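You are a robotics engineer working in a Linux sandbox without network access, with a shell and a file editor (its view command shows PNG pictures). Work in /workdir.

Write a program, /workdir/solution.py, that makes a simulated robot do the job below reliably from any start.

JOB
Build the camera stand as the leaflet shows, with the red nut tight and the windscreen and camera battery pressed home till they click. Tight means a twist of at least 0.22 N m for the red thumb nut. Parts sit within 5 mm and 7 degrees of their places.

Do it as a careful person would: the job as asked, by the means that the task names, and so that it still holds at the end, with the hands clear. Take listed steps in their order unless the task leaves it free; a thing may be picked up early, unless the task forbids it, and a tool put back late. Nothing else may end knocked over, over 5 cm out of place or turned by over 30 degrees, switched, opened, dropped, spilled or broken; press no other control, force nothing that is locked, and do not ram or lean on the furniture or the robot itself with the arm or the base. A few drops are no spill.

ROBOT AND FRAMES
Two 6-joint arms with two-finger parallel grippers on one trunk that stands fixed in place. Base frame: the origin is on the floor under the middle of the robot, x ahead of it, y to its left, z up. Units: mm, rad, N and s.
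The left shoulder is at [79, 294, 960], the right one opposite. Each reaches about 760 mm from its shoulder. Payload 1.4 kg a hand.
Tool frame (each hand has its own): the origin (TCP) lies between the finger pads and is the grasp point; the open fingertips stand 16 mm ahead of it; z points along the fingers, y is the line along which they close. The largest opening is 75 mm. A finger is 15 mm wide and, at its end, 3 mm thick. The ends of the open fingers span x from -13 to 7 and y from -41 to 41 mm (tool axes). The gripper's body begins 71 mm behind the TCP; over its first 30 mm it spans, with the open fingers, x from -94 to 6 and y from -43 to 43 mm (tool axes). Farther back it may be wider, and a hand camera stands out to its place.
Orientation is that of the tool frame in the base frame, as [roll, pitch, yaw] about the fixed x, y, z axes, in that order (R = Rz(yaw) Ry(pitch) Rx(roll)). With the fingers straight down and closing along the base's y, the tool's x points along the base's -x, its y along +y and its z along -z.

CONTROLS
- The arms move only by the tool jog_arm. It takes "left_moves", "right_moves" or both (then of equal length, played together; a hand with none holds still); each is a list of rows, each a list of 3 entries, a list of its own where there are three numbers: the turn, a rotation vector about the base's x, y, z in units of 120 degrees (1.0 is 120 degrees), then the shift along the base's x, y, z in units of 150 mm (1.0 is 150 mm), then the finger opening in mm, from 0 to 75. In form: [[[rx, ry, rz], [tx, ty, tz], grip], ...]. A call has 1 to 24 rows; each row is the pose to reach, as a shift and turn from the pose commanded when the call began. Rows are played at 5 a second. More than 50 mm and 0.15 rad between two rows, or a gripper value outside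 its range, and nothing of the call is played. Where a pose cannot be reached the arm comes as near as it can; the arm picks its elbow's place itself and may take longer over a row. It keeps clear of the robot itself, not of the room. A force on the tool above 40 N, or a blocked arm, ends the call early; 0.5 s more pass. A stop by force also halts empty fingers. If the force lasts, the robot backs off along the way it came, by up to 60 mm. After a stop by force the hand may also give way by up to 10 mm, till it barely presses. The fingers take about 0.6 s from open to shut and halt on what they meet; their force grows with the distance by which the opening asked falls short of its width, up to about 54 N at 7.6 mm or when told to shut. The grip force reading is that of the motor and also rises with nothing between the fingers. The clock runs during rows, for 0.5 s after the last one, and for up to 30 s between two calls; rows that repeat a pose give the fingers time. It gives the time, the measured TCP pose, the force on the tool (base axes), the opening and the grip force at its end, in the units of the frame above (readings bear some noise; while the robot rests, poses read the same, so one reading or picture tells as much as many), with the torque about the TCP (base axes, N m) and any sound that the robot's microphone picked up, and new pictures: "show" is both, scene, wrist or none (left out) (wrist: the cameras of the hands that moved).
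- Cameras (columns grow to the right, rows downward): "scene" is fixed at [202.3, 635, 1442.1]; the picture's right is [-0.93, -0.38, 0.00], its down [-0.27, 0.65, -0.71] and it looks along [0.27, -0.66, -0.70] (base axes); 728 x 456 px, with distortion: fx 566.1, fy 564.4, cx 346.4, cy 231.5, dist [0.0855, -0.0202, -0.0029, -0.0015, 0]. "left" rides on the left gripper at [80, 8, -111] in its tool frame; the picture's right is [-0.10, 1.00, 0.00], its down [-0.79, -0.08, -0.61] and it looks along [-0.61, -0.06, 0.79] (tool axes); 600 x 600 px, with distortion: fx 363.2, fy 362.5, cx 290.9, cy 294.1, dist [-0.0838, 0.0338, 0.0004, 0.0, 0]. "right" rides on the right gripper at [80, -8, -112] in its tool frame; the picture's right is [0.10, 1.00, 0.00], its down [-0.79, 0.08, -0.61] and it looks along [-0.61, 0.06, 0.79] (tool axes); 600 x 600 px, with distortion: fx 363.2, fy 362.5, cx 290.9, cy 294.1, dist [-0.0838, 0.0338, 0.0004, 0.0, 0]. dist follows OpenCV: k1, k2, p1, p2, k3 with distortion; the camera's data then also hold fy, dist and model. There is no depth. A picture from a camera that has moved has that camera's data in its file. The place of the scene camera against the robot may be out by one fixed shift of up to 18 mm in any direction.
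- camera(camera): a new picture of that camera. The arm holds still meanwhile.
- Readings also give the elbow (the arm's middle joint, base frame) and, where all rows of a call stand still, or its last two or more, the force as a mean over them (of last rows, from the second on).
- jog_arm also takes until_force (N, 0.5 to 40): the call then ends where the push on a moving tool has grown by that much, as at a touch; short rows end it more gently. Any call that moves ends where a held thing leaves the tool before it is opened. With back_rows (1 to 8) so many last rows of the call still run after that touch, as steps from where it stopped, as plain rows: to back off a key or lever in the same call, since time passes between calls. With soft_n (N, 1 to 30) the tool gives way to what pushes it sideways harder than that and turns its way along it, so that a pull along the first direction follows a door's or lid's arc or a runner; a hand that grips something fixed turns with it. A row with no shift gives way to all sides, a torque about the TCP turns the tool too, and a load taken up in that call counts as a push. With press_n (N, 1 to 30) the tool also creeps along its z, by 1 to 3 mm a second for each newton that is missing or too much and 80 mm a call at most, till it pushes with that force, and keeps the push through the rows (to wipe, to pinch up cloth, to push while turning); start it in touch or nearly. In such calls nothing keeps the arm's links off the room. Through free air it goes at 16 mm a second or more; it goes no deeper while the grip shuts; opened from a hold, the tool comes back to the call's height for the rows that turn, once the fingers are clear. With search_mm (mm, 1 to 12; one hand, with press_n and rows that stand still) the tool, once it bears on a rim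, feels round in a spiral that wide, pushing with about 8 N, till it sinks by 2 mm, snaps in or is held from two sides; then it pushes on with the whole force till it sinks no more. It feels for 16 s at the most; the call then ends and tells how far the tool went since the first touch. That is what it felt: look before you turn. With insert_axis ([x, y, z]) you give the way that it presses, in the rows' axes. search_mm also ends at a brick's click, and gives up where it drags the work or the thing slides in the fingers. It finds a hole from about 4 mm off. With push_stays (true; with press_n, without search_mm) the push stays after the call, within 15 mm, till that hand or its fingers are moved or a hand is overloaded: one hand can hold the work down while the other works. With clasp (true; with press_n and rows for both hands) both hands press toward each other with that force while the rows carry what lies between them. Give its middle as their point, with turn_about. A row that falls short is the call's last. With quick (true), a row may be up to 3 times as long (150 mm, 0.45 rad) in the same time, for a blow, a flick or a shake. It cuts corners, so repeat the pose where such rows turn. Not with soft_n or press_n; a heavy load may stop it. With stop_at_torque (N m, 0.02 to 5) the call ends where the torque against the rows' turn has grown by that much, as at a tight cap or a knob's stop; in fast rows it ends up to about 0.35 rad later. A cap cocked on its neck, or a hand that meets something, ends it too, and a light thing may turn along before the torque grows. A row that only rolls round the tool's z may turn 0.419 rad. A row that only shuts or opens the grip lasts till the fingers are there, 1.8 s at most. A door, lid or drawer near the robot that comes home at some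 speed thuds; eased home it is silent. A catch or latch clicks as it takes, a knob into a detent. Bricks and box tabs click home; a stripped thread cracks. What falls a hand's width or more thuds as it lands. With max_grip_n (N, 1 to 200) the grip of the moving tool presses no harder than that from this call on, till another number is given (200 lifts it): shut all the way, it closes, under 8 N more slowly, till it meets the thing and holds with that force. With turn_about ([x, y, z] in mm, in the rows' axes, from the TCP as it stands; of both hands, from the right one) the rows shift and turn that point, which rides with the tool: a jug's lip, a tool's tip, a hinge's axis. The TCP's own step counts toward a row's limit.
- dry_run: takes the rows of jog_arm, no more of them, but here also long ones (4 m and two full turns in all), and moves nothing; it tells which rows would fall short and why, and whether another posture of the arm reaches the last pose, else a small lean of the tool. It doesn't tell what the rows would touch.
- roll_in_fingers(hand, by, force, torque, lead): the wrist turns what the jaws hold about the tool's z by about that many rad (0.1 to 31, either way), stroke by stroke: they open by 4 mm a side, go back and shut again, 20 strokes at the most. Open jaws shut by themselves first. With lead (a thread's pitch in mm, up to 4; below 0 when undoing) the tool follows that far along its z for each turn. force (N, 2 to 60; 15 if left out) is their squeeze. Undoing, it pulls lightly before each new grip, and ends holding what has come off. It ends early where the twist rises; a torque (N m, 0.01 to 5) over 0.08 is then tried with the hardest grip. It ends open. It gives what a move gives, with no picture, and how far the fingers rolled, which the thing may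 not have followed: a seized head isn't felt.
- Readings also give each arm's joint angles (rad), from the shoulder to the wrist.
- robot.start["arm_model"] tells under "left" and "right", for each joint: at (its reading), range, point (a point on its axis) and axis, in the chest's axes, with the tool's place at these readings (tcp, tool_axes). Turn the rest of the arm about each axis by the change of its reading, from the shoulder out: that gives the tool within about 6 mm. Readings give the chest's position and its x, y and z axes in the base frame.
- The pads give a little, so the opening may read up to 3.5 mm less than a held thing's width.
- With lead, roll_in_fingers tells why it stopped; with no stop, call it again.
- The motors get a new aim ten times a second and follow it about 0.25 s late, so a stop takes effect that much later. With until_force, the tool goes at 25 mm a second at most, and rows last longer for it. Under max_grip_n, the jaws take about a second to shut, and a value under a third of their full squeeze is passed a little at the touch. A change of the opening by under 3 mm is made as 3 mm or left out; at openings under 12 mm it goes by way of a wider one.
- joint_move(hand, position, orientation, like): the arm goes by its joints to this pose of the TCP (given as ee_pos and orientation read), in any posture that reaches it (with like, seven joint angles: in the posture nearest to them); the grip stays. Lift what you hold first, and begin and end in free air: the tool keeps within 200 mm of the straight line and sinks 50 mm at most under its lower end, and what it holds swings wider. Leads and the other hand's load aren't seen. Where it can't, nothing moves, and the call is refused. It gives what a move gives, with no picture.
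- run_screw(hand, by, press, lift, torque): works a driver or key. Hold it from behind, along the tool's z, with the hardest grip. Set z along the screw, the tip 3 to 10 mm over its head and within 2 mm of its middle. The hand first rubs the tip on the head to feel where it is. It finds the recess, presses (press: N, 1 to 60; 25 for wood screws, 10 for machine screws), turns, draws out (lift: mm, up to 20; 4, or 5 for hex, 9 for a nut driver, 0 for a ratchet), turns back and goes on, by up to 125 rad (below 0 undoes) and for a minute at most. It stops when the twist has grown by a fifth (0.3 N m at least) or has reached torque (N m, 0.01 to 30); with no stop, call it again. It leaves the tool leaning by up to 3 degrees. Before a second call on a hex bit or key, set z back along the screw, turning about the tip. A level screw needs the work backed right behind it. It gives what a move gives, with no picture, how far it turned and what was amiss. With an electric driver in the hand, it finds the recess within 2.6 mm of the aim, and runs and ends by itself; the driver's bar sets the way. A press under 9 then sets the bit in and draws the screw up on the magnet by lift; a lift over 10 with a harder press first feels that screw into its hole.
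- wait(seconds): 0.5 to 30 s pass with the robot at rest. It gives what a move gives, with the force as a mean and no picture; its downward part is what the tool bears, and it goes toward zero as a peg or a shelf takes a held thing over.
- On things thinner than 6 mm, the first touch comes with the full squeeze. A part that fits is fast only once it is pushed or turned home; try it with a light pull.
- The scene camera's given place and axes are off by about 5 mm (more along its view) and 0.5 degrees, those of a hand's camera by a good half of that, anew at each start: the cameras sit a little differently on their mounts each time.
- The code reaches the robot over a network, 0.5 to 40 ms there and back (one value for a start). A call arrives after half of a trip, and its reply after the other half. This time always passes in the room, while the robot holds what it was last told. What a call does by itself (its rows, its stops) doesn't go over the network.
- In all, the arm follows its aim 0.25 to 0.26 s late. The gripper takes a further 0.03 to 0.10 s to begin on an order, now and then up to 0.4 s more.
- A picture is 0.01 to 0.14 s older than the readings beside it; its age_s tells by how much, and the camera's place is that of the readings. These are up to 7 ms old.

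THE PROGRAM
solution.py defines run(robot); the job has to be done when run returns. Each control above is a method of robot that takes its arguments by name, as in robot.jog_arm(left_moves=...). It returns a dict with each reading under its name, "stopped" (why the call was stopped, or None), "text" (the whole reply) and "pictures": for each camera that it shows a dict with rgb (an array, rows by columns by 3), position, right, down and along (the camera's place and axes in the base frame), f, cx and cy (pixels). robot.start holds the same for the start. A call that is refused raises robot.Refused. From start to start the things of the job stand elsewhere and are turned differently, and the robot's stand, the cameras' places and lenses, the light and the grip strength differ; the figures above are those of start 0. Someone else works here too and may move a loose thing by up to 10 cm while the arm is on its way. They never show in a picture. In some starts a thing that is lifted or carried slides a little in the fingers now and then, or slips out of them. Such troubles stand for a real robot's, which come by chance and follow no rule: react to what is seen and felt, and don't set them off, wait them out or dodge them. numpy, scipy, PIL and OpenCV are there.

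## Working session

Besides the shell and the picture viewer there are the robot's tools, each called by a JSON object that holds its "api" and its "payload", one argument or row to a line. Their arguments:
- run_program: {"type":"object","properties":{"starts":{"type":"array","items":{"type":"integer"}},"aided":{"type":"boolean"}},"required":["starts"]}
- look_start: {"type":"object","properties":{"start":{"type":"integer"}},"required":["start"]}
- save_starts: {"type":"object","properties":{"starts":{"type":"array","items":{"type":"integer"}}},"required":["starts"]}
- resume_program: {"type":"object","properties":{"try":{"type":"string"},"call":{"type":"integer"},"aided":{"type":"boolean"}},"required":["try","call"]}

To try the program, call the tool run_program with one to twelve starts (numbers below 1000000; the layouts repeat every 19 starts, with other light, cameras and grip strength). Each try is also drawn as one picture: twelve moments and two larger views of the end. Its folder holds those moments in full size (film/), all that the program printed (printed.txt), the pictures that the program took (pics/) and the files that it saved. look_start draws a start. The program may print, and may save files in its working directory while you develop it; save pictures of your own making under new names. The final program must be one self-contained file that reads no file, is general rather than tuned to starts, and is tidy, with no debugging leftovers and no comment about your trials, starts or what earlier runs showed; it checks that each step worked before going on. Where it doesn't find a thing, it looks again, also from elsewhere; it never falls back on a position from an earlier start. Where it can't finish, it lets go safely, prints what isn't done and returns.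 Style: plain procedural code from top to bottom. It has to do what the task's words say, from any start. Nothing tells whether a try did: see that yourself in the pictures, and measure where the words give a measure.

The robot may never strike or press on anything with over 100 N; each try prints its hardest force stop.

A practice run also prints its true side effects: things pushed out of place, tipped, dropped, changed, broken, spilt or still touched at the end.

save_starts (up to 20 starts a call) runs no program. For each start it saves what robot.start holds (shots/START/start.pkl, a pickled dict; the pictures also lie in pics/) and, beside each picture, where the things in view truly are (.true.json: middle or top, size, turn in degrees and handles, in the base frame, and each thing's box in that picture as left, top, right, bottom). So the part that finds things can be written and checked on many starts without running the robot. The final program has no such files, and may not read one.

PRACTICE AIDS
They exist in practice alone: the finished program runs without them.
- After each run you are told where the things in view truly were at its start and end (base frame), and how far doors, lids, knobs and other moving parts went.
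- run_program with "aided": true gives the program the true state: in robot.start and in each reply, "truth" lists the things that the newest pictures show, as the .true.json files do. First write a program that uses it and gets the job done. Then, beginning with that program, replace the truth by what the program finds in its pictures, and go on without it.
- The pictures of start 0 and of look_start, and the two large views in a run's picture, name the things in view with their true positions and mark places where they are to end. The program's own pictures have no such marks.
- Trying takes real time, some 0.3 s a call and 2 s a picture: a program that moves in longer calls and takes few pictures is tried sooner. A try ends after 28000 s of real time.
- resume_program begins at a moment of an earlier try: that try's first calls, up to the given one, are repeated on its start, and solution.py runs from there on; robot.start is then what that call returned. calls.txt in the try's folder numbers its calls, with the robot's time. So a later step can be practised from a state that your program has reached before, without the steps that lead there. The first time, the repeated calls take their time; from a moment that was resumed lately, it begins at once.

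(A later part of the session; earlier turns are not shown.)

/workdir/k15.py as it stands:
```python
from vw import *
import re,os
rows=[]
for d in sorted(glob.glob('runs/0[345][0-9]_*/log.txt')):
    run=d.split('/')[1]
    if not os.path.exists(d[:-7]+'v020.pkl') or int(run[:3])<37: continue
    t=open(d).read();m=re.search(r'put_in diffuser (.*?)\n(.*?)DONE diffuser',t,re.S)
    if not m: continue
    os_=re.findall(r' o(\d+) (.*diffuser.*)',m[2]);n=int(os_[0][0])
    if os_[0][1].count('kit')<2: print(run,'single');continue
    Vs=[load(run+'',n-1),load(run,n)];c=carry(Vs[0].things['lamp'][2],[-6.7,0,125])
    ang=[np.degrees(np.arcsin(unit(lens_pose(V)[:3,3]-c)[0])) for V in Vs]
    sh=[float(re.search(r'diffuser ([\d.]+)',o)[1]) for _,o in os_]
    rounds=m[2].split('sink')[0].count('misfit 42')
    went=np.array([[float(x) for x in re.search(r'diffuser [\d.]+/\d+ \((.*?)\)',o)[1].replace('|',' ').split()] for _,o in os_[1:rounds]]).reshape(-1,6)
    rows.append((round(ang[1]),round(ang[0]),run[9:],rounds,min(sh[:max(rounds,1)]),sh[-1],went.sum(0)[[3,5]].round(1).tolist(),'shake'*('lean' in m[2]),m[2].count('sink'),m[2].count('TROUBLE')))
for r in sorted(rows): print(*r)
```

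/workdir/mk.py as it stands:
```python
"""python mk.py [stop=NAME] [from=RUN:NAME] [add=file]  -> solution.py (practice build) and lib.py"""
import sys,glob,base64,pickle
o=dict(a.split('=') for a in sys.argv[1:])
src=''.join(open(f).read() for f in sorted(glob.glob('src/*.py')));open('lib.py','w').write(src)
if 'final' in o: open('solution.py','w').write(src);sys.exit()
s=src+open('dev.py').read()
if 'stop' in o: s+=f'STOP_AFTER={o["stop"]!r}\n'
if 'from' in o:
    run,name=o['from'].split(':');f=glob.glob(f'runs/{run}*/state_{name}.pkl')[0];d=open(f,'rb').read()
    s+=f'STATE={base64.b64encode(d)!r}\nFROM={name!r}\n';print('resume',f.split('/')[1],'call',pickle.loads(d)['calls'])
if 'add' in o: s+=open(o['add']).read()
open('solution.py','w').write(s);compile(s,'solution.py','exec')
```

```bash
cd /workdir && sed -i "s#runs/0\[345\]\[0-9\]_#runs/06[1-9]_#" k15.py && python k15.py; sed -n 1,60p runs/061_start249/log.txt | cut -c1-220; grep -n -A22 "put_in diffuser" runs/061_start249/log.txt | cut -c1-250
```

```text
-64 2 258 2 0.83 0.85 [0.0, 0.0]  1 0
-63 2 259 3 0.89 0.97 [0.1, -0.1]  1 0
-63 2 262 3 0.86 0.97 [-0.1, 0.0]  1 0
-14 -84 249 3 0.71 0.98 [-0.5, -0.1]  1 0
-14 -73 257 3 0.83 0.97 [0.1, -0.1]  1 0
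-14 -72 246 3 0.71 0.98 [0.1, 0.0]  1 0
-14 -58 260 2 0.92 0.78 [0.0, 0.0] shake 1 0
13 -70 255 2 0.89 0.99 [0.0, -0.1]  1 0
13 -68 261 3 0.75 0.98 [-0.4, -0.2]  1 0
13 -65 256 2 0.93 0.84 [0.1, 0.0]  1 0
14 -71 234 3 0.76 0.99 [-0.4, 0.4]  1 0
14 -71 254 2 0.81 0.95 [0.0, 0.0]  1 0
[18 54s]   adopt post [104.9 175.1  94.2] up [ 0. -0.  1.] 0.86 0.23 810 [509]
[18 54s]   adopt microphone [ 119.6 -270.    45.1] up [ 0. -0.  1.] 0.93 0.64 388 [333]
[18 54s]   adopt diffuser [  29.8 -255.    25.8] up [ 0. -0.  1.] 0.82 -0.36 267 [151]
[18 54s]   adopt nut [-141.1  139.6   11.5] up [0. 0. 1.] 0.94 0.90 346 [609, 507, 484]
[18 54s]   adopt arm [ 80.  276.5  10.9] up [0. 0. 1.] 0.80 0.72 1843 [2190, 1740]
[18 54s]   adopt windscreen [-134.3   10.8   15.7] up [-1.  0.  0.] 0.94 0.90 404 [608, 608]
[18 54s]   adopt battery [  -0.8 -390.4    1.3] up [-1.  0. -0.] 0.96 0.87 256 [437, 297]
[18 54s]   adopt lamp [ 137.5 -112.3   12.4] up [ 1. -0.  0.] 0.83 0.92 948 [1426, 1119]
[18 54s] hunt camera
[20 89s]   look_at v001 right [ 130. -100.   50.] kit 0.83
[23 130s]   look_at v002 left [130. 130.  50.] kit 0.78
[25 162s]   look_at v003 left [-110.    0.   50.] kit 0.91
[25 162s]   adopt camera [-135.  -156.5   29.2] up [ 0. -0.  1.] 0.85 0.88 1261 [1525, 1265, 1109]
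[28 180s]   look_at v004 right [-134.9 -155.    33.8] kit 0.83
[28 180s]   adopt camera [-135.2 -156.4   29.1] up [ 0. -0.  1.] 0.82 0.87 1660 [1804, 1478, 1307]
[28 180s] survey 0.85 0.90 0.85 0.82 0.86 0.79 0.82 missing []
[28 180s] STATE lamp 28
[28 180s] make_sure lamp [1426, 1119] [] calls 0 changed False
[29 192s] take lamp left w39.5 slant[0. 0. 0.]0 p[  97.9 -128.3   24.1] tilt47 az-27 grasp [12. 28. 84.] [-0.7 -0.7  0. ]
[31 197s] o012 l kit0.85 (-4.8 -1.4 -0.9|-0.2 -0.1 -0.1) lamp 0.94/305 (-0.1 0.0 -0.0|0.1 0.1 0.0)
[37 205s] o013 l kit0.87 (-1.4 -0.9 -1.5|0.1 0.1 -0.1) lamp 0.95/264 (0.2 0.0 -0.3|-0.1 0.0 -0.0)
[37 205s] hand_over p[-85.2 -15.  213.5] tilt81 az-60
[39 214s] o014 l kit0.88 (-0.1 0.0 -1.1|0.0 0.1 -0.1) lamp 0.93/262 (0.2 0.1 -0.4|0.1 0.1 0.1)
[39 214s] take lamp right w39.5 slant[0. 0. 0.]0 p[-43.1 -36.7 193.8] tilt83 az78 grasp [  0.3 -19.   84. ] [1. 0. 0.]
[41 219s] o015 r kit0.82 (2.1 -1.2 0.5|0.0 -0.1 -0.3) lamp 0.92/546 (0.0 -0.0 -0.0|0.1 -0.0 0.0)
[49 233s] o016 r kit0.86 (0.5 -0.5 0.1|0.0 0.0 -0.1) lamp 0.87/565 (0.0 0.0 0.0|0.0 0.0 -0.0)
[49 233s] put_in lamp p[62.4 55.3 90.6] tilt90 az0
[53 242s] o018 r kit0.94 (1.3 1.3 1.1|0.0 -0.1 0.3) l kit0.83 (0.3 1.8 -0.6|0.1 -0.0 0.2) lamp 0.90/1030 (-0.0 0.0 0.0|0.0 -0.0 -0.0)
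[53 242s] misfit 31.3 (0.3 -1.1 -12.1|0.7 -0.3 -0.6) F [-0.4 -0.9  0.5]
[55 248s] home_in 2 (-0.5 -0.3 -1.4|0.1 0.0 0.2)
[57 248s] o020 r kit0.88 (-0.2 0.3 0.3|-0.0 -0.1 0.0) l kit0.83 (-0.1 0.9 -0.1|-0.0 -0.0 0.1) lamp 0.91/1026 (-0.0 0.0 0.0|-0.0 -0.1 -0.0)
[57 248s] misfit 31.3 (-0.6 -0.3 -1.6|0.1 0.0 0.2) F [-3.  -4.5  2.6]
[61 256s] sink 4 reached 1.4 (0.6 -2.4 1.3|0.3 -0.5 -1.1) F [-6.8 -6.5  5.2]
[63 256s] o022 r kit0.87 (-1.7 2.3 0.3|0.0 -0.1 0.2) l kit0.82 (-0.1 0.1 0.1|0.0 -0.0 0.0) lamp 0.88/947 (-0.0 0.0 0.0|-0.0 -0.1 -0.0)
[63 256s] misfit 0 (-1.8 1.3 -1.8|-0.3 0.8 1.0) F [-6.8 -6.5  5.2]
[63 256s] let_go F [-6.8 -6.5  5.2] slack (-1.0 1.8 -1.8|0.3 0.2 1.0)
[67 260s] o024 r kit0.88 (-0.0 -0.5 -1.3|-0.1 0.0 -0.1) l kit0.83 (-0.0 0.2 -0.0|-0.0 -0.0 0.0) lamp 0.91/939 (0.1 -0.0 -0.0|0.0 0.0 -0.2)
[67 260s] make_sure lamp [688, 385] [] calls 0 changed False
[67 260s] DONE lamp offset 1.2 mm 2.3 deg
[67 260s] STATE diffuser 67
[67 260s] make_sure diffuser [151] [] calls 0 changed False
[70 278s] take diffuser left w55.0 slant[0. 0. 0.]0 p[  18.5 -254.7   50.5] tilt61 az-0 grasp [11.   0.  50.4] [-0.9  0.  -0.5]
[73 285s] o025 l kit0.90 (-0.6 -1.0 -0.4|0.1 -0.1 -0.2) diffuser 0.91/124 (0.0 -0.1 0.1|0.0 0.1 0.0)
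[79 293s] o026 l kit0.91 (-0.4 0.2 -0.8|0.1 0.2 -0.1) diffuser 0.85/120 (0.8 -0.0 -0.3|-0.1 -1.9 -0.0)
[79 293s] put_in diffuser p[ 36.8  77.8 121.6] tilt71 az-3
[83 302s] o028 l kit0.00 (-0.2 -1.0 -0.4|-0.0 0.0 -0.1) r kit0.85 (0.8 -1.9 0.4|-0.1 -0.0 -0.2) lamp 0.90/839 (-0.0 0.0 -0.0|0.1 0.0 0.1) diffuser 0.71/241 (0.6 0.1 0.1|-0.2 -1.8 -0.2)
[83 302s] misfit 42 (-0.8 -0.3 -13.0|0.6 1.9 -0.3) F [-1.6  0.2  2.1]
[86 311s] home_in 3 (0.4 -0.9 -0.3|0.1 0.1 0.2)
[88 311s] o030 l kit1.00 (0.1 -0.6 -0.0|-0.0 -0.0 -0.1) r kit0.84 (0.3 -0.9 0.0|-0.0 -0.0 -0.0) lamp 0.91/923 (0.1 -0.1 0.0|-0.0 -0.1 0.1) diffuser 0.89/220 (-0.1 0.0 -1.1|-0.4 -0.0 -0.4)
[88 311s] misfit 42 (0.3 -0.4 -0.6|1.1 8.3 -0.3) F [ 0.6 -0.2  2.1]
[90 317s] home_in 2 (-0.1 0.5 -1.7|-0.1 0.3 0.1)
[92 317s] o032 l kit0.88 (0.3 0.2 0.3|0.0 -0.1 0.0) r kit0.81 (0.3 -0.5 -0.0|0.0 0.0 -0.0) lamp 0.88/934 (-0.2 -0.1 -0.0|-0.0 0.1 0.0) diffuser 0.88/221 (-0.1 -0.1 -0.1|-0.1 0.2 0.3)
[92 317s] misfit 42 (-0.9 0.2 -1.4|-0.8 0.7 0.8) F [-0.5 -0.4  1.9]
[95 324s] sink 3 reached 9.5 (0.1 -1.0 9.3|0.7 -0.9 -1.0) F [ 0.3 -0.2  2.4]
[97 324s] o034 l kit0.86 (0.2 0.8 0.2|-0.0 -0.0 0.2) r kit0.83 (0.2 -0.5 -0.0|0.0 -0.0 -0.0) lamp 0.89/718 (0.1 -0.0 0.0|-0.1 -0.1 0.3) diffuser 0.97/59 (-0.0 -0.0 0.0|-0.2 0.4 -0.2)
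[97 324s] misfit 0 (-4.6 0.7 -9.7|0.0 7.3 -0.3) F [ 0.3 -0.2  2.4]
[97 324s] let_go F [ 0.3 -0.2  2.4] slack (0.7 -0.9 0.4|-0.2 0.1 0.4)
[101 327s] o036 l kit0.88 (-0.0 0.7 -0.9|0.1 0.1 0.1) r kit0.83 (0.2 -0.3 -0.0|0.0 -0.0 -0.0) lamp 0.93/631 (0.0 0.0 -0.0|0.1 -0.0 -0.1) diffuser 0.98/213 (0.2 0.1 -0.1|0.2 -0.3 0.1)
[101 327s] DONE diffuser offset 1.7 mm 1.7 deg
[101 327s] STATE end 101
45:[79 293s] put_in diffuser p[ 36.8  77.8 121.6] tilt71 az-3
46-[83 302s] o028 l kit0.00 (-0.2 -1.0 -0.4|-0.0 0.0 -0.1) r kit0.85 (0.8 -1.9 0.4|-0.1 -0.0 -0.2) lamp 0.90/839 (-0.0 0.0 -0.0|0.1 0.0 0.1) diffuser 0.71/241 (0.6 0.1 0.1|-0.2 -1.8 -0.2)
47-[83 302s] misfit 42 (-0.8 -0.3 -13.0|0.6 1.9 -0.3) F [-1.6  0.2  2.1]
48-[86 311s] home_in 3 (0.4 -0.9 -0.3|0.1 0.1 0.2)
49-[88 311s] o030 l kit1.00 (0.1 -0.6 -0.0|-0.0 -0.0 -0.1) r kit0.84 (0.3 -0.9 0.0|-0.0 -0.0 -0.0) lamp 0.91/923 (0.1 -0.1 0.0|-0.0 -0.1 0.1) diffuser 0.89/220 (-0.1 0.0 -1.1|-0.4 -0.0 -0.4)
50-[88 311s] misfit 42 (0.3 -0.4 -0.6|1.1 8.3 -0.3) F [ 0.6 -0.2  2.1]
51-[90 317s] home_in 2 (-0.1 0.5 -1.7|-0.1 0.3 0.1)
52-[92 317s] o032 l kit0.88 (0.3 0.2 0.3|0.0 -0.1 0.0) r kit0.81 (0.3 -0.5 -0.0|0.0 0.0 -0.0) lamp 0.88/934 (-0.2 -0.1 -0.0|-0.0 0.1 0.0) diffuser 0.88/221 (-0.1 -0.1 -0.1|-0.1 0.2 0.3)
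53-[92 317s] misfit 42 (-0.9 0.2 -1.4|-0.8 0.7 0.8) F [-0.5 -0.4  1.9]
54-[95 324s] sink 3 reached 9.5 (0.1 -1.0 9.3|0.7 -0.9 -1.0) F [ 0.3 -0.2  2.4]
55-[97 324s] o034 l kit0.86 (0.2 0.8 0.2|-0.0 -0.0 0.2) r kit0.83 (0.2 -0.5 -0.0|0.0 -0.0 -0.0) lamp 0.89/718 (0.1 -0.0 0.0|-0.1 -0.1 0.3) diffuser 0.97/59 (-0.0 -0.0 0.0|-0.2 0.4 -0.2)
56-[97 324s] misfit 0 (-4.6 0.7 -9.7|0.0 7.3 -0.3) F [ 0.3 -0.2  2.4]
57-[97 324s] let_go F [ 0.3 -0.2  2.4] slack (0.7 -0.9 0.4|-0.2 0.1 0.4)
58-[101 327s] o036 l kit0.88 (-0.0 0.7 -0.9|0.1 0.1 0.1) r kit0.83 (0.2 -0.3 -0.0|0.0 -0.0 -0.0) lamp 0.93/631 (0.0 0.0 -0.0|0.1 -0.0 -0.1) diffuser 0.98/213 (0.2 0.1 -0.1|0.2 -0.3 0.1)
59-[101 327s] DONE diffuser offset 1.7 mm 1.7 deg
60-[101 327s] STATE end 101
61-[101 327s] END real 668 s
```

```bash
cd /workdir && cat src/z_run.py
```

```text
# ---------------------------------------------------------------- the job

ATTEMPTS = 7


def survey(job):
    """Finds the cameras' places on the hands, the kit and all the parts."""
    for hand in job.hands.values():
        hand.kit = frame((450, 50, 745))
        fit_mount(hand, view(job.robot.start["pictures"][hand.name], hand.name))
    job.things["unknown"] = body(solid([*LOW_THINGS.pieces, box(30, 190, 50, 300, 0, 192)]), np.eye(4))
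    views = []
    park(job, job.hands["right"])
    for name, spots in (("left", ((-110, 150), (50, 280))), ("right", ((-120, -130), (0, -320), (130, -100)))):
        views.append(find_kit(job, name))
        hand = job.hands[name]
        if name == "left":
            job.hands["right"].kit = hand.kit
        for spot in spots:
            travel(job, hand, viewpoint(job, hand, square(30, 30, 75, spot), (270, 320, 370), from_above))
            views.append(look(job, hand))
        park(job, hand)
    del job.things["unknown"]
    for name in ("post", "microphone", "diffuser", "nut", "arm", "windscreen", "battery", "lamp", "camera"):
        found = search(job, name, views, holder_poses(PARTS[name]))
        if found:
            adopt(job, name, found)
        else:
            attempt(job, hunt, name, views)


def attempt(job, step, *arguments):
    """Does a step and tells whether it went through."""
    try:
        step(job, *arguments)
        return True
    except (Trouble, job.robot.Refused, ValueError, LookupError, cv2.error) as trouble:
        print(f"{step.__name__}: {trouble}")
        return False


def get_clear(job, hand):
    """Takes a hand out of what it was doing: a loaded one rises, an empty one opens and draws back."""
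    ease_off(job, hand)
    if hand.load in job.fast:
        let_go(job, hand)
    elif hand.load:
        withdraw(job, hand, raised(tool_pose(hand), PARTS[hand.load].depth + 15), 5)
    elif clearance(hand, posture(hand)[None], obstacles(job, hand), hand.width)[0] < 12 or hand.grip == 0:
        hand.held_width = hand.width
        back_off(job, hand)


def recover(job, name, tries):
    """Frees the hands after trouble and finds out anew where the part is."""
    for hand in sorted(job.hands.values(), key=lambda hand: hand.load is not None):
        hand.shunned.append(tool_pose(hand))
        attempt(job, get_clear, hand)
    for hand in job.hands.values():
        if hand.load and (not attempt(job, check_hold, hand) or hand.load != name
                          or tries % 2 == 0 and PARTS[name].firm):
            put_aside(job, hand)
    if not any(hand.load for hand in job.hands.values()):
        hunt(job, name)


def mount(job, name, tries):
    """Does what is left to do for one part and checks the outcome."""
    S = PARTS[name]
    if tries:
        recover(job, name, tries)
    elif name not in job.things:
        hunt(job, name)
    anew = height_in_seat(job, name) == np.inf or tries % 3 == 2 and name != "nut" and not is_seated(job, name)
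    if anew:
        job.fast.discard(name)
        bring_home(job, name)
    height = height_in_seat(job, name)
    if height < np.inf and name == "nut":
        screw_down(job)
    elif height < np.inf and (name not in job.fast if S.clicks else height > S.play[0] - 1):
        press_home(job, name, not anew)
    if not is_seated(job, name) or S.clicks and name not in job.fast:
        raise Trouble(f"the {name} does not sit in its place")
    job.done.add(name)
    for hand in job.hands.values():
        hand.shunned = []


def build(job):
    """Works on the first part of the leaflet that is not in its place, till there is none."""
    tries = dict.fromkeys(PARTS, 0)
    while len(job.done) < len(PARTS):
        name = next(name for name in PARTS if name not in job.done)
        if tries[name] == ATTEMPTS:
            raise Trouble(f"giving up on the {name}")
        attempt(job, mount, name, tries[name])
        tries[name] += 1


def run(robot):
    """Builds the stand, frees the hands and tells how far it got."""
    job = SimpleNamespace(robot=robot, hands={name: new_hand(name, robot.start) for name in HANDS},
                          things={}, lost={}, fast=set(), done=set(), heard="")
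    if attempt(job, survey):
        attempt(job, build)
    for hand in job.hands.values():
        if len(job.done) < len(PARTS):
            attempt(job, get_clear, hand)
        if hand.load:
            attempt(job, put_aside, hand)
    for hand in job.hands.values():
        attempt(job, park, hand)
    left = [name for name in PARTS if name not in job.done]
    print("Not done: " + ", ".join(left) if left else "The camera stand is built.")
```

```bash
cd /workdir && cat src/h_finding.py
```

```text
# ---------------------------------------------------------------- finding the parts

WORK_AREA = (-200, 225, -480, 480)
LOOKOUTS = ((130, -100), (130, 130), (-110, 0), (-110, 200), (-120, -200), (40, 300), (40, -300), (-100, 380),
            (-100, -380), (170, -330))
LOW_THINGS = solid([box(-330, 330, -450, 450, 0, 70)])
HUES = {"red": (-6, 20), "orange": (-53, 15), "yellow": (-78, 13), "blue": (138, 25)}
PAST_THE_EDGE = box(-600, -186, -900, 900, -60, TABLE_TOP)
PLAIN = {"silver": 75, "white": 151}  # These are told from what lies round them, within so many pixels.
RESTING, HINTED = (3, 3, 2, 5, 5, 8), (1.5, 1.5, 2, 2, 2, 3)


def colour_map(V, colour):
    """From 1 where the picture has this colour to -1 where it has not."""
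    if colour not in V.maps:
        r, g, b = np.log((V.rgb + 4) / (V.white + 4).astype(np.float32)).transpose(2, 0, 1)
        strength, light = np.hypot(r - g, b - g), np.maximum(np.maximum(r, g), b)
        if colour in HUES:
            hue, width = HUES[colour]
            off_hue = np.abs(np.degrees(np.arctan2(b - g, r - g)) - hue)
            value = np.minimum((strength - 0.33) / 0.1, (width - off_hue) / 6)
        elif colour == "dark":
            value = np.minimum((-0.45 - light) / 0.15, np.where(covers_green(V), 1, (0.3 - strength) / 0.08))
        elif colour == "light":
            value = np.maximum((light + 0.6) / 0.12, (strength - 0.17) / 0.06)
        else:
            plate = region(V, KIT.pieces[2]) > 0
            usual = cv2.medianBlur(np.clip(80 * light * ~plate + 160, 0, 255).astype(np.uint8), PLAIN[colour])
            odd = light - (usual - 160.0) / 80
            odd = np.maximum(np.abs(odd) if colour == "silver" else odd,
                             cv2.medianBlur(np.uint8(100 * np.minimum(strength, 2)), 75) / 300)
            value = np.minimum((np.where(plate, (light + 0.95) / 3, odd) - 0.1) / 0.06, (0.25 - strength) / 0.08)
            value = np.where(covers_green(V), 1, value)
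        V.maps[colour] = np.clip(value, -1, 1).astype(np.float32)
    return V.maps[colour]


def outline(V, piece, pose):
    """The outline of a convex piece in the picture, or None."""
    corners = np.vstack([piece["low"], piece["high"]]) if "low" in piece else piece["edges"][:, 0]
    points = carry(inv(lens_pose(V)) @ pose, corners)
    points = points[points[:, 2] > 20]
    return cv2.convexHull(np.round(project(V, points)).astype(np.int32)) if len(points) > 2 else None


def region(V, piece):
    """1 where the picture shows a large fixed piece, else 0."""
    edge = np.concatenate([np.linspace(a, b, 12) for a, b in piece["edges"][:, :2]])
    image, polygon = np.zeros(V.rgb.shape[:2], np.float32), outline(V, dict(edges=edge[:, None]), np.eye(4))
    return image if polygon is None else cv2.fillConvexPoly(image, polygon, 1)


def covers_green(V):
    """Where something hides the plate's green patch, even if it has a green sheen from it."""
    inside = cv2.erode(region(V, KIT.pieces[0]), np.ones((5, 5))) > 0
    green = cv2.GaussianBlur(np.log((V.rgb[..., 1] + 4) / (V.rgb[..., 0] + 4)), (0, 0), 1)
    return inside & (green < 0.85 * np.median(np.r_[green[inside & (green > 0.5)], 0.8]))


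def unexplained(V, colour, others):
    """1 where the picture may show a part of this colour, 0 where something known stands."""
    mask = np.ones(V.rgb.shape[:2], np.float32)
    if colour not in HUES:
        plate = region(V, KIT.pieces[2])
        mask = (1 - region(V, PAST_THE_EDGE)) * (1 - region(V, LEAFLET.pieces[0])) * (1 - plate)
        mask = np.maximum(mask, cv2.erode(plate, np.ones((3, 3))) if colour in PLAIN else region(V, KIT.pieces[0]))
    known = [(p, np.eye(4)) for p in KIT.pieces[3:]]
    for piece, pose in known + [(p, body_pose(V, b)) for b in V.robot + others for p in b.shape.pieces]:
        polygon = outline(V, piece, pose) if "planes" in piece else None
        if polygon is not None:
            cv2.fillConvexPoly(mask, polygon, 0)
    return np.maximum(cv2.erode(mask, np.ones((5, 5))), colour in HUES and colour_map(V, colour) > 0.9)


def figure(V, S, pose):
    """The part as the view would show it: 1 for its colour, 2 for its patch; and where that cut-out lies."""
    eye = carry(inv(pose), lens_pose(V)[:3, 3])
    polygons = [(outline(V, p, pose), 1 if "planes" in p else 2) for p in S.pieces if p.get("colour") == S.colour
                or p.get("colour") == S.patch and (unit(eye - p["edges"][:, 0]) * p["edges"][:, 2]).sum(1).max() > 0.15]
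    if any(polygon is None for polygon, _ in polygons):
        return None, None
    x, y, width, height = cv2.boundingRect(np.vstack([polygon for polygon, _ in polygons]))
    if max(width, height) > 900:
        return None, None
    drawing = np.zeros((height, width), np.uint8)
    for polygon, value in polygons:
        cv2.fillConvexPoly(drawing, polygon - (x, y), value)
    return drawing, np.array([x, y])


def cut_out(image, corner, shape_):
    return cv2.warpAffine(image, np.c_[np.eye(2), -corner], shape_[::-1], flags=cv2.INTER_NEAREST)


def colour_match(V, S, pose, mask):
    """For the part's body and its patch, the area (mm2) of the right colour less the rest; and the whole area."""
    drawing, corner = figure(V, S, pose)
    if drawing is None:
        return 0.0, 0.0, 0.0
    weight = cut_out(mask, corner, drawing.shape) * (np.linalg.norm(
        carry(pose, S.middle) - lens_pose(V)[:3, 3]) / V.lens[0, 0]) ** 2
    return *((cut_out(colour_map(V, colour), corner, drawing.shape) * weight)[drawing == value].sum()
             for value, colour in ((1, S.colour), (2, S.patch))), weight[drawing > 0].sum()


def seeds(S, views, masks):
    """The places with most of the part's colour, each after the view that shows it best and its mask."""
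    grid = level_grid(WORK_AREA, 5, carry(S.rests[0], S.core)[2])
    flat = grid.reshape(-1, 3)
    images = [(colour_map(V, S.colour) + 0.7 + 2 * covers_green(V) * (S.colour not in HUES)) * mask
              for V, mask in zip(views, masks)]
    maps = [(sample(cv2.GaussianBlur(image, (0, 0), 9), pixels(V, flat))
             * in_sight(V, flat, [])).reshape(grid.shape[:2]) for V, image in zip(views, images)]
    total = np.sum(maps, 0) * ~within(TRAY_AREA, grid, -10) * np.where(grid[..., 0] > BOARD[1], 0.6, 1)
    for _ in range(5):
        k = np.unravel_index(total.argmax(), total.shape)
        if total[k] < 0.25:
            return
        total[np.linalg.norm(grid - grid[k], axis=2) < 45] = 0
        best = np.argmax([m[k] / np.linalg.norm(lens_pose(V)[:3, 3] - grid[k]) ** 0.3 for m, V in zip(maps, views)])
        yield views[best], masks[best], grid[k]


def guesses(S, V, mask, seed, floor=ground):
    """For each side that the part can lie on, the ways in which its outline best covers its colour near a seed."""
    evidence, level, spot, kept = colour_map(V, S.colour) * mask, float(floor(seed)), pixels(V, seed), []
    patch = np.maximum(evidence, colour_map(V, S.patch) * mask * 0.5)
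    for rest in S.rests:
        found = []
        for yaw in range(0, 360, 10):
            pose = spin(Z, yaw) @ rest
            core = carry(pose, S.core)
            drawing, corner = figure(V, S, frame(on_level(V, spot, level + core[2])[0] - core) @ pose)
            if drawing is None:
                continue
            pad = max(drawing.shape) * 2 // 3
            window = np.add(drawing.shape, 2 * pad).tolist()
            stencils = ((np.float32(drawing == 1), evidence), (np.float32(drawing == 2), patch))
            match = sum(cv2.matchTemplate(cut_out(image, corner - pad, window), stencil, cv2.TM_CCORR)
                        for stencil, image in stencils if stencil.any())
            _, score, _, shift = cv2.minMaxLoc(match)
            there = on_level(V, spot + shift - pad, level + core[2])[0]
            found.append((score, frame(there - core + (floor(there) - level) * Z) @ pose))
        best = []
        for score, pose in sorted(found, key=lambda f: -f[0]):
            if len(best) < 4 and all(differ(S, pose, T, 15, 35) for _, T in best):
                best.append((score, pose))
        kept += best
    return [pose for score, pose in kept if score > 0.4 * max(score for score, _ in kept)]


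def nearest_turn(S, pose, aim):
    """Of the poses in which the part looks as in this one, the one turned most like aim."""
    best = max((pose @ T for T in S.turns), key=lambda T: np.trace(T[:3, :3].T @ aim[:3, :3]))
    if S.round:
        D = best[:3, :3].T @ aim[:3, :3]
        best = best @ spin(Z, np.degrees(np.arctan2(D[1, 0] - D[0, 1], D[0, 0] + D[1, 1])))
    return best


def offset(S, pose, aim):
    """How many mm and degrees a part is from where it should be."""
    pose = nearest_turn(S, pose, aim)
    return np.linalg.norm(carry(pose, S.middle) - carry(aim, S.middle)), size(apart(pose, aim))[1]


def twins(S, pose):
    """The other poses in which the part's coloured body fills the same room."""
    found = [pose]
    for T in S.twins:
        if all(differ(S, pose @ T, other, 6, 25) for other in found) and carry(pose @ T, S.corners)[:, 2].min() > -15:
            found.append(pose @ T)
    return found[1:]


def jostled(S, pose, seed):
    """Some poses near to this one."""
    core = frame(carry(pose, S.core))
    steps = np.random.default_rng(seed).normal(size=(6, 6)) * [4, 4, 4, 0.1 + 0.08 * seed, 0.1 + 0.08 * seed, 0.2]
    return [nudge(core, step) @ inv(core) @ pose for step in steps]


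def differ(S, A, B, mm, degrees):
    shift, angle = offset(S, A, B)
    return shift > mm or angle > degrees


def depth_in_ground(S, pose):
    corners = carry(pose, S.corners)
    return (ground(corners, -3) - corners[:, 2]).max()


def grounded(S, pose):
    """The pose, raised if need be till no corner lies under the ground."""
    return raised(pose, np.clip(depth_in_ground(S, pose), 0, 4))


def is_borne(S, pose, others):
    """Whether a part could stay at this pose: it rests on something and cuts into nothing but a hole's walls."""
    points = carry(pose, S.skin)
    gaps = np.min([distance(F, points) for F in FIXTURES]
                  + [distance(b.shape, carry(inv(b.pose), points)) for b in others], 0)
    cuts = (points[:, 2] - ground(points, -3)).min() < -3 or gaps.min() < -3 and abs(pose[2, 2]) < 0.95
    feet = points[np.minimum(gaps, points[:, 2] - ground(points, 3)) < 3, :2].astype(np.float32)
    return not cuts and len(feet) > 0 and cv2.pointPolygonTest(cv2.convexHull(feet), carry(pose, S.core)[:2], True) > -6


def hollow_match(V, S, pose, others):
    """For a part that is open at the bottom only: from 1 if the end in view fits that to -1 if it does not."""
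    facing = unit(carry(inv(pose), lens_pose(V)[:3, 3]) - S.middle)[2]
    end = np.vstack([ring(radius, 24, 2 * S.middle[2] * (facing > 0)) for radius in range(1, 11)])
    blockers = [(b.shape, body_pose(V, b), 1) for b in [*V.robot, *others, body(KIT, np.eye(4))]]
    clear = in_sight(V, carry(pose, end), blockers)
    if abs(facing) < 0.45 or clear.mean() < 0.7:
        return 0
    light = np.log(sample(V.rgb, pixels(V, carry(pose, end[clear])))[:, 0] + 4)
    slope = np.c_[end[clear, :2], np.ones(len(light))]
    uneven = np.std(light - slope @ np.linalg.lstsq(slope, light, rcond=None)[0])
    return -np.sign(facing) * np.clip(2 * np.log(uneven / 0.105 + 1e-3), -1, 1)


def lights_show(V, S, pose, others):
    """Whether the picture has the lamp's yellow lights where a white part at this pose would hide them."""
    lamps = [b.pose for b in others if b.shape is PARTS["lamp"]]
    if S.colour != "white" or not lamps:
        return False
    lights = carry(lamps[0], LIGHTS)
    blockers = [(b.shape, body_pose(V, b), -0.25 if b.shape is PARTS["lamp"] else 3) for b in V.robot + others]
    lights = lights[in_sight(V, lights, blockers) & ~in_sight(V, lights, [(S, pose, 0)])]
    if len(lights) < 250:
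        return False
    red, _, blue = np.log(sample(V.rgb, pixels(V, lights)) + 4).T
    return np.ptp(np.quantile(red - blue, (0.15, 0.85))) > 0.12


def rate(S, pose, views, masks, others, spread=RESTING):
    """Fits a guess to the views that show it and tells how well it agrees with them."""
    used = [k for k, V in enumerate(views) if in_sight(V, carry(pose, S.skin[::20]), [
        (b.shape, body_pose(V, b), 0) for b in V.robot]).mean() > 0.3]
    b = body(S, pose, spread=spread)
    b.score, b.share, b.match, b.patch, b.area, b.seen, b.borne = -np.inf, 0, 0, 0, 0, 0, False
    if used:
        settle([copy(views[k]) for k in used], [b], (4, 3, 3, 2, 1.5, 1, 1), [body(KIT, np.eye(4)), *others])
        if any(lights_show(views[k], S, b.pose, others) for k in used):
            b.met = b.share = 0
        match, b.patch, b.area = np.sum([colour_match(views[k], S, b.pose, masks[k]) for k in used], 0)
        usual_poses = [np.eye(4)] + [S.rests[0] @ T for T in S.turns]
        usual = any(np.abs(T[2, :3] - b.pose[2, :3]).max() < 0.5 for T in usual_poses)
        sunk = np.clip(depth_in_ground(S, b.pose) - 2, 0, 6)
        b.match, b.pose = (match + b.patch) / max(b.area, 1), grounded(S, b.pose)
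        b.borne = is_borne(S, b.pose, others)
        b.score = (b.met - 0.38 * b.seen + match / (40 if S.colour in PLAIN else 12) + b.patch / 12
                   + (10 + 0.02 * b.seen) * (int(usual) + 2 * int(b.borne) - sunk))
    return b


def plausible(b):
    if distance(LEAFLET, carry(b.pose, b.shape.middle)[None])[0] < -3:
        return False
    if b.shape.colour in PLAIN:
        return (b.patch > -20 and (b.area > 300 or b.spread == HINTED)
                and (b.seen > 50 and b.share > 0.68 if b.borne else b.seen > 150 and b.share > 0.85))
    return b.seen > 30 and any(b.share > share and b.match > match
                               for share, match in ((0.55, 0.25), (0.72, -0.3), (0.88, -0.6)))


def search(job, name, views, hints, first_new=0):
    """The ways in which all the views allow the part to lie, at the hints or in the new views; the best first."""
    S, others = PARTS[name], things_as_seen(job, [], (name,))
    masks = [unexplained(V, S.colour, others) for V in views]

    def rated(poses, spread=RESTING):
        return sorted((rate(S, pose, views, masks, others, spread) for pose in poses), key=lambda b: -b.score)

    def improved(b):
        for again in range(3):
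            if b.share > 0.4 and (b.share < 0.75 or not b.borne):
                b = max(b, *rated(jostled(S, b.pose, again)), key=lambda b: b.score)
        return b

    found = rated(hints, HINTED)
    found += map(improved, found[:1])
    for seed in seeds(S, views[first_new:], masks[first_new:]):
        if any(plausible(b) and b.share > 0.72 and b.borne and (b.match > 0.1 or S.colour in PLAIN) for b in found):
            break
        first = rated(guesses(S, *seed))
        for b in map(improved, first[:3]):
            found += [b, *rated(twins(S, b.pose))]
        found += first[3:]
    found = sorted(filter(plausible, found), key=lambda b: -b.score)
    return [b for k, b in enumerate(found) if all(differ(S, b.pose, o.pose, 6, 25) for o in found[:k])]


def holder_poses(S):
    return [frame(S.holder[:3]) @ T for T in about_z(4 if len(S.turns) == 1 else 1)] if S.holder else []


def perched(job, name, V):
    """The ways in which a brightly coloured part that missed its seat may lie on top of the stand."""
    S, seat = PARTS[name], seat_of(job, name)[:3, 3]
    if S.colour not in HUES:
        return []
    mask = unexplained(V, S.colour, things_as_seen(job, [], (name,)))
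    return [pose for top in (seat, seat + S.depth * Z) for pose in guesses(S, V, mask, top, lambda _: top[2])]


def adopt(job, name, found):
    """Enters a part at its likeliest pose, along with the rival poses."""
    S, best = PARTS[name], found[0]
    job.things[name] = body(S, best.pose)
    job.things[name].rivals = ([(0, best.pose @ T) for T in either_way_up(2 * S.middle[2])] if S.hollow else
                               [(b.score, b.pose) for b in found])


def hunt(job, name, views=()):
    """Looks for a part where it was last seen and then all over the table, and makes sure from a second side."""
    if name in job.things:
        forget(job, name)
    S, views, hints, spots = PARTS[name], list(views), holder_poses(PARTS[name]), [np.r_[spot, 50] for spot in LOOKOUTS]
    at_seat = False
    if name in job.lost:
        last = carry(job.lost[name], S.middle)
        hints += [job.lost[name], raised(job.lost[name], ground(last) - carry(job.lost[name], S.corners)[:, 2].min())]
        spots = [np.r_[last[:2], min(last[2], 50)], *sorted(spots, key=lambda spot: np.linalg.norm(spot - last))]
        at_seat = is_due(job, name) and np.linalg.norm((last - carry(seat_of(job, name), S.middle))[:2]) < 40
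    if at_seat:
        hints += [raised(seat_of(job, name), height) @ spin(axis, lean) for height in np.arange(0, S.rim + 4, 5)
                  for axis, lean in ((X, 0), (X, 8), (X, -8), (Y, 8), (Y, -8))]
        spots.insert(0, carry(seat_of(job, name), S.middle))
    for spot in spots:
        job.things["unknown"] = body(LOW_THINGS, np.eye(4))
        try:
            views.append(look_at(job, square(20, 20, spot[2], spot), (300, 350, 400, 250),
                                 from_above if spot[2] <= 50 else aslant))
            if at_seat and spot is spots[0]:
                hints += perched(job, name, views[-1])
            found = search(job, name, views, hints, -1)
            for _ in range(2):
                if not found:
                    break
                adopt(job, name, found)
                core = carry(found[0].pose, S.core)
                sight = unit(lens_pose(views[-1])[:3, 3] - core)
                views.append(look_at(job, carry(found[0].pose, S.skin[::40]), (250, 300, 350),
                                     lambda back: aslant(back) + 3 * np.abs(back @ sight - 0.75), (name,)))
                found = search(job, name, views, [b.pose for b in found[:3]] + hints, -2)
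                if found and np.linalg.norm(carry(found[0].pose, S.core) - core) < 30:
                    return adopt(job, name, found)
        except Trouble as trouble:
            print(f"while looking for the {name}: {trouble}")
        finally:
            del job.things["unknown"]
        job.things.pop(name, None)
    raise Trouble(f"the {name} is not to be found")
```

```bash
cd /workdir && cp -r src tmp/src_062 && python mk.py final=1 && python lint.py && cp solution.py tmp/final_062.py && wc solution.py && head -30 solution.py && grep -nE "open\(|pickle|import " solution.py
```

```text
unused global run
attrs never read set()
no docstring []
  2446  15234 116419 solution.py
"""Builds the camera stand of the leaflet with two arms and their hand cameras.

All planning is done in the kit frame: its origin lies on the kit board under the middle of the
stand plate, x points to the sockets and z up. Poses are 4 x 4 matrices, lengths are in mm.
"""
from copy import copy
from functools import cache
from itertools import product
from types import SimpleNamespace

import cv2
import numpy as np
from scipy.linalg import block_diag
from scipy.spatial.transform import Rotation

HANDS = ("left", "right")
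OTHER = {"left": "right", "right": "left"}
SIDE = {"left": 1, "right": -1}
X, Y, Z = np.eye(3)


class Trouble(Exception):
    """A step did not go as it should."""


# ---------------------------------------------------------------- poses

def frame(p=(0, 0, 0), R=None):
    T = np.eye(4)
    T[:3, 3] = p
6:from copy import copy
7:from functools import cache
8:from itertools import product
9:from types import SimpleNamespace
11:import cv2
12:import numpy as np
13:from scipy.linalg import block_diag
14:from scipy.spatial.transform import Rotation
```

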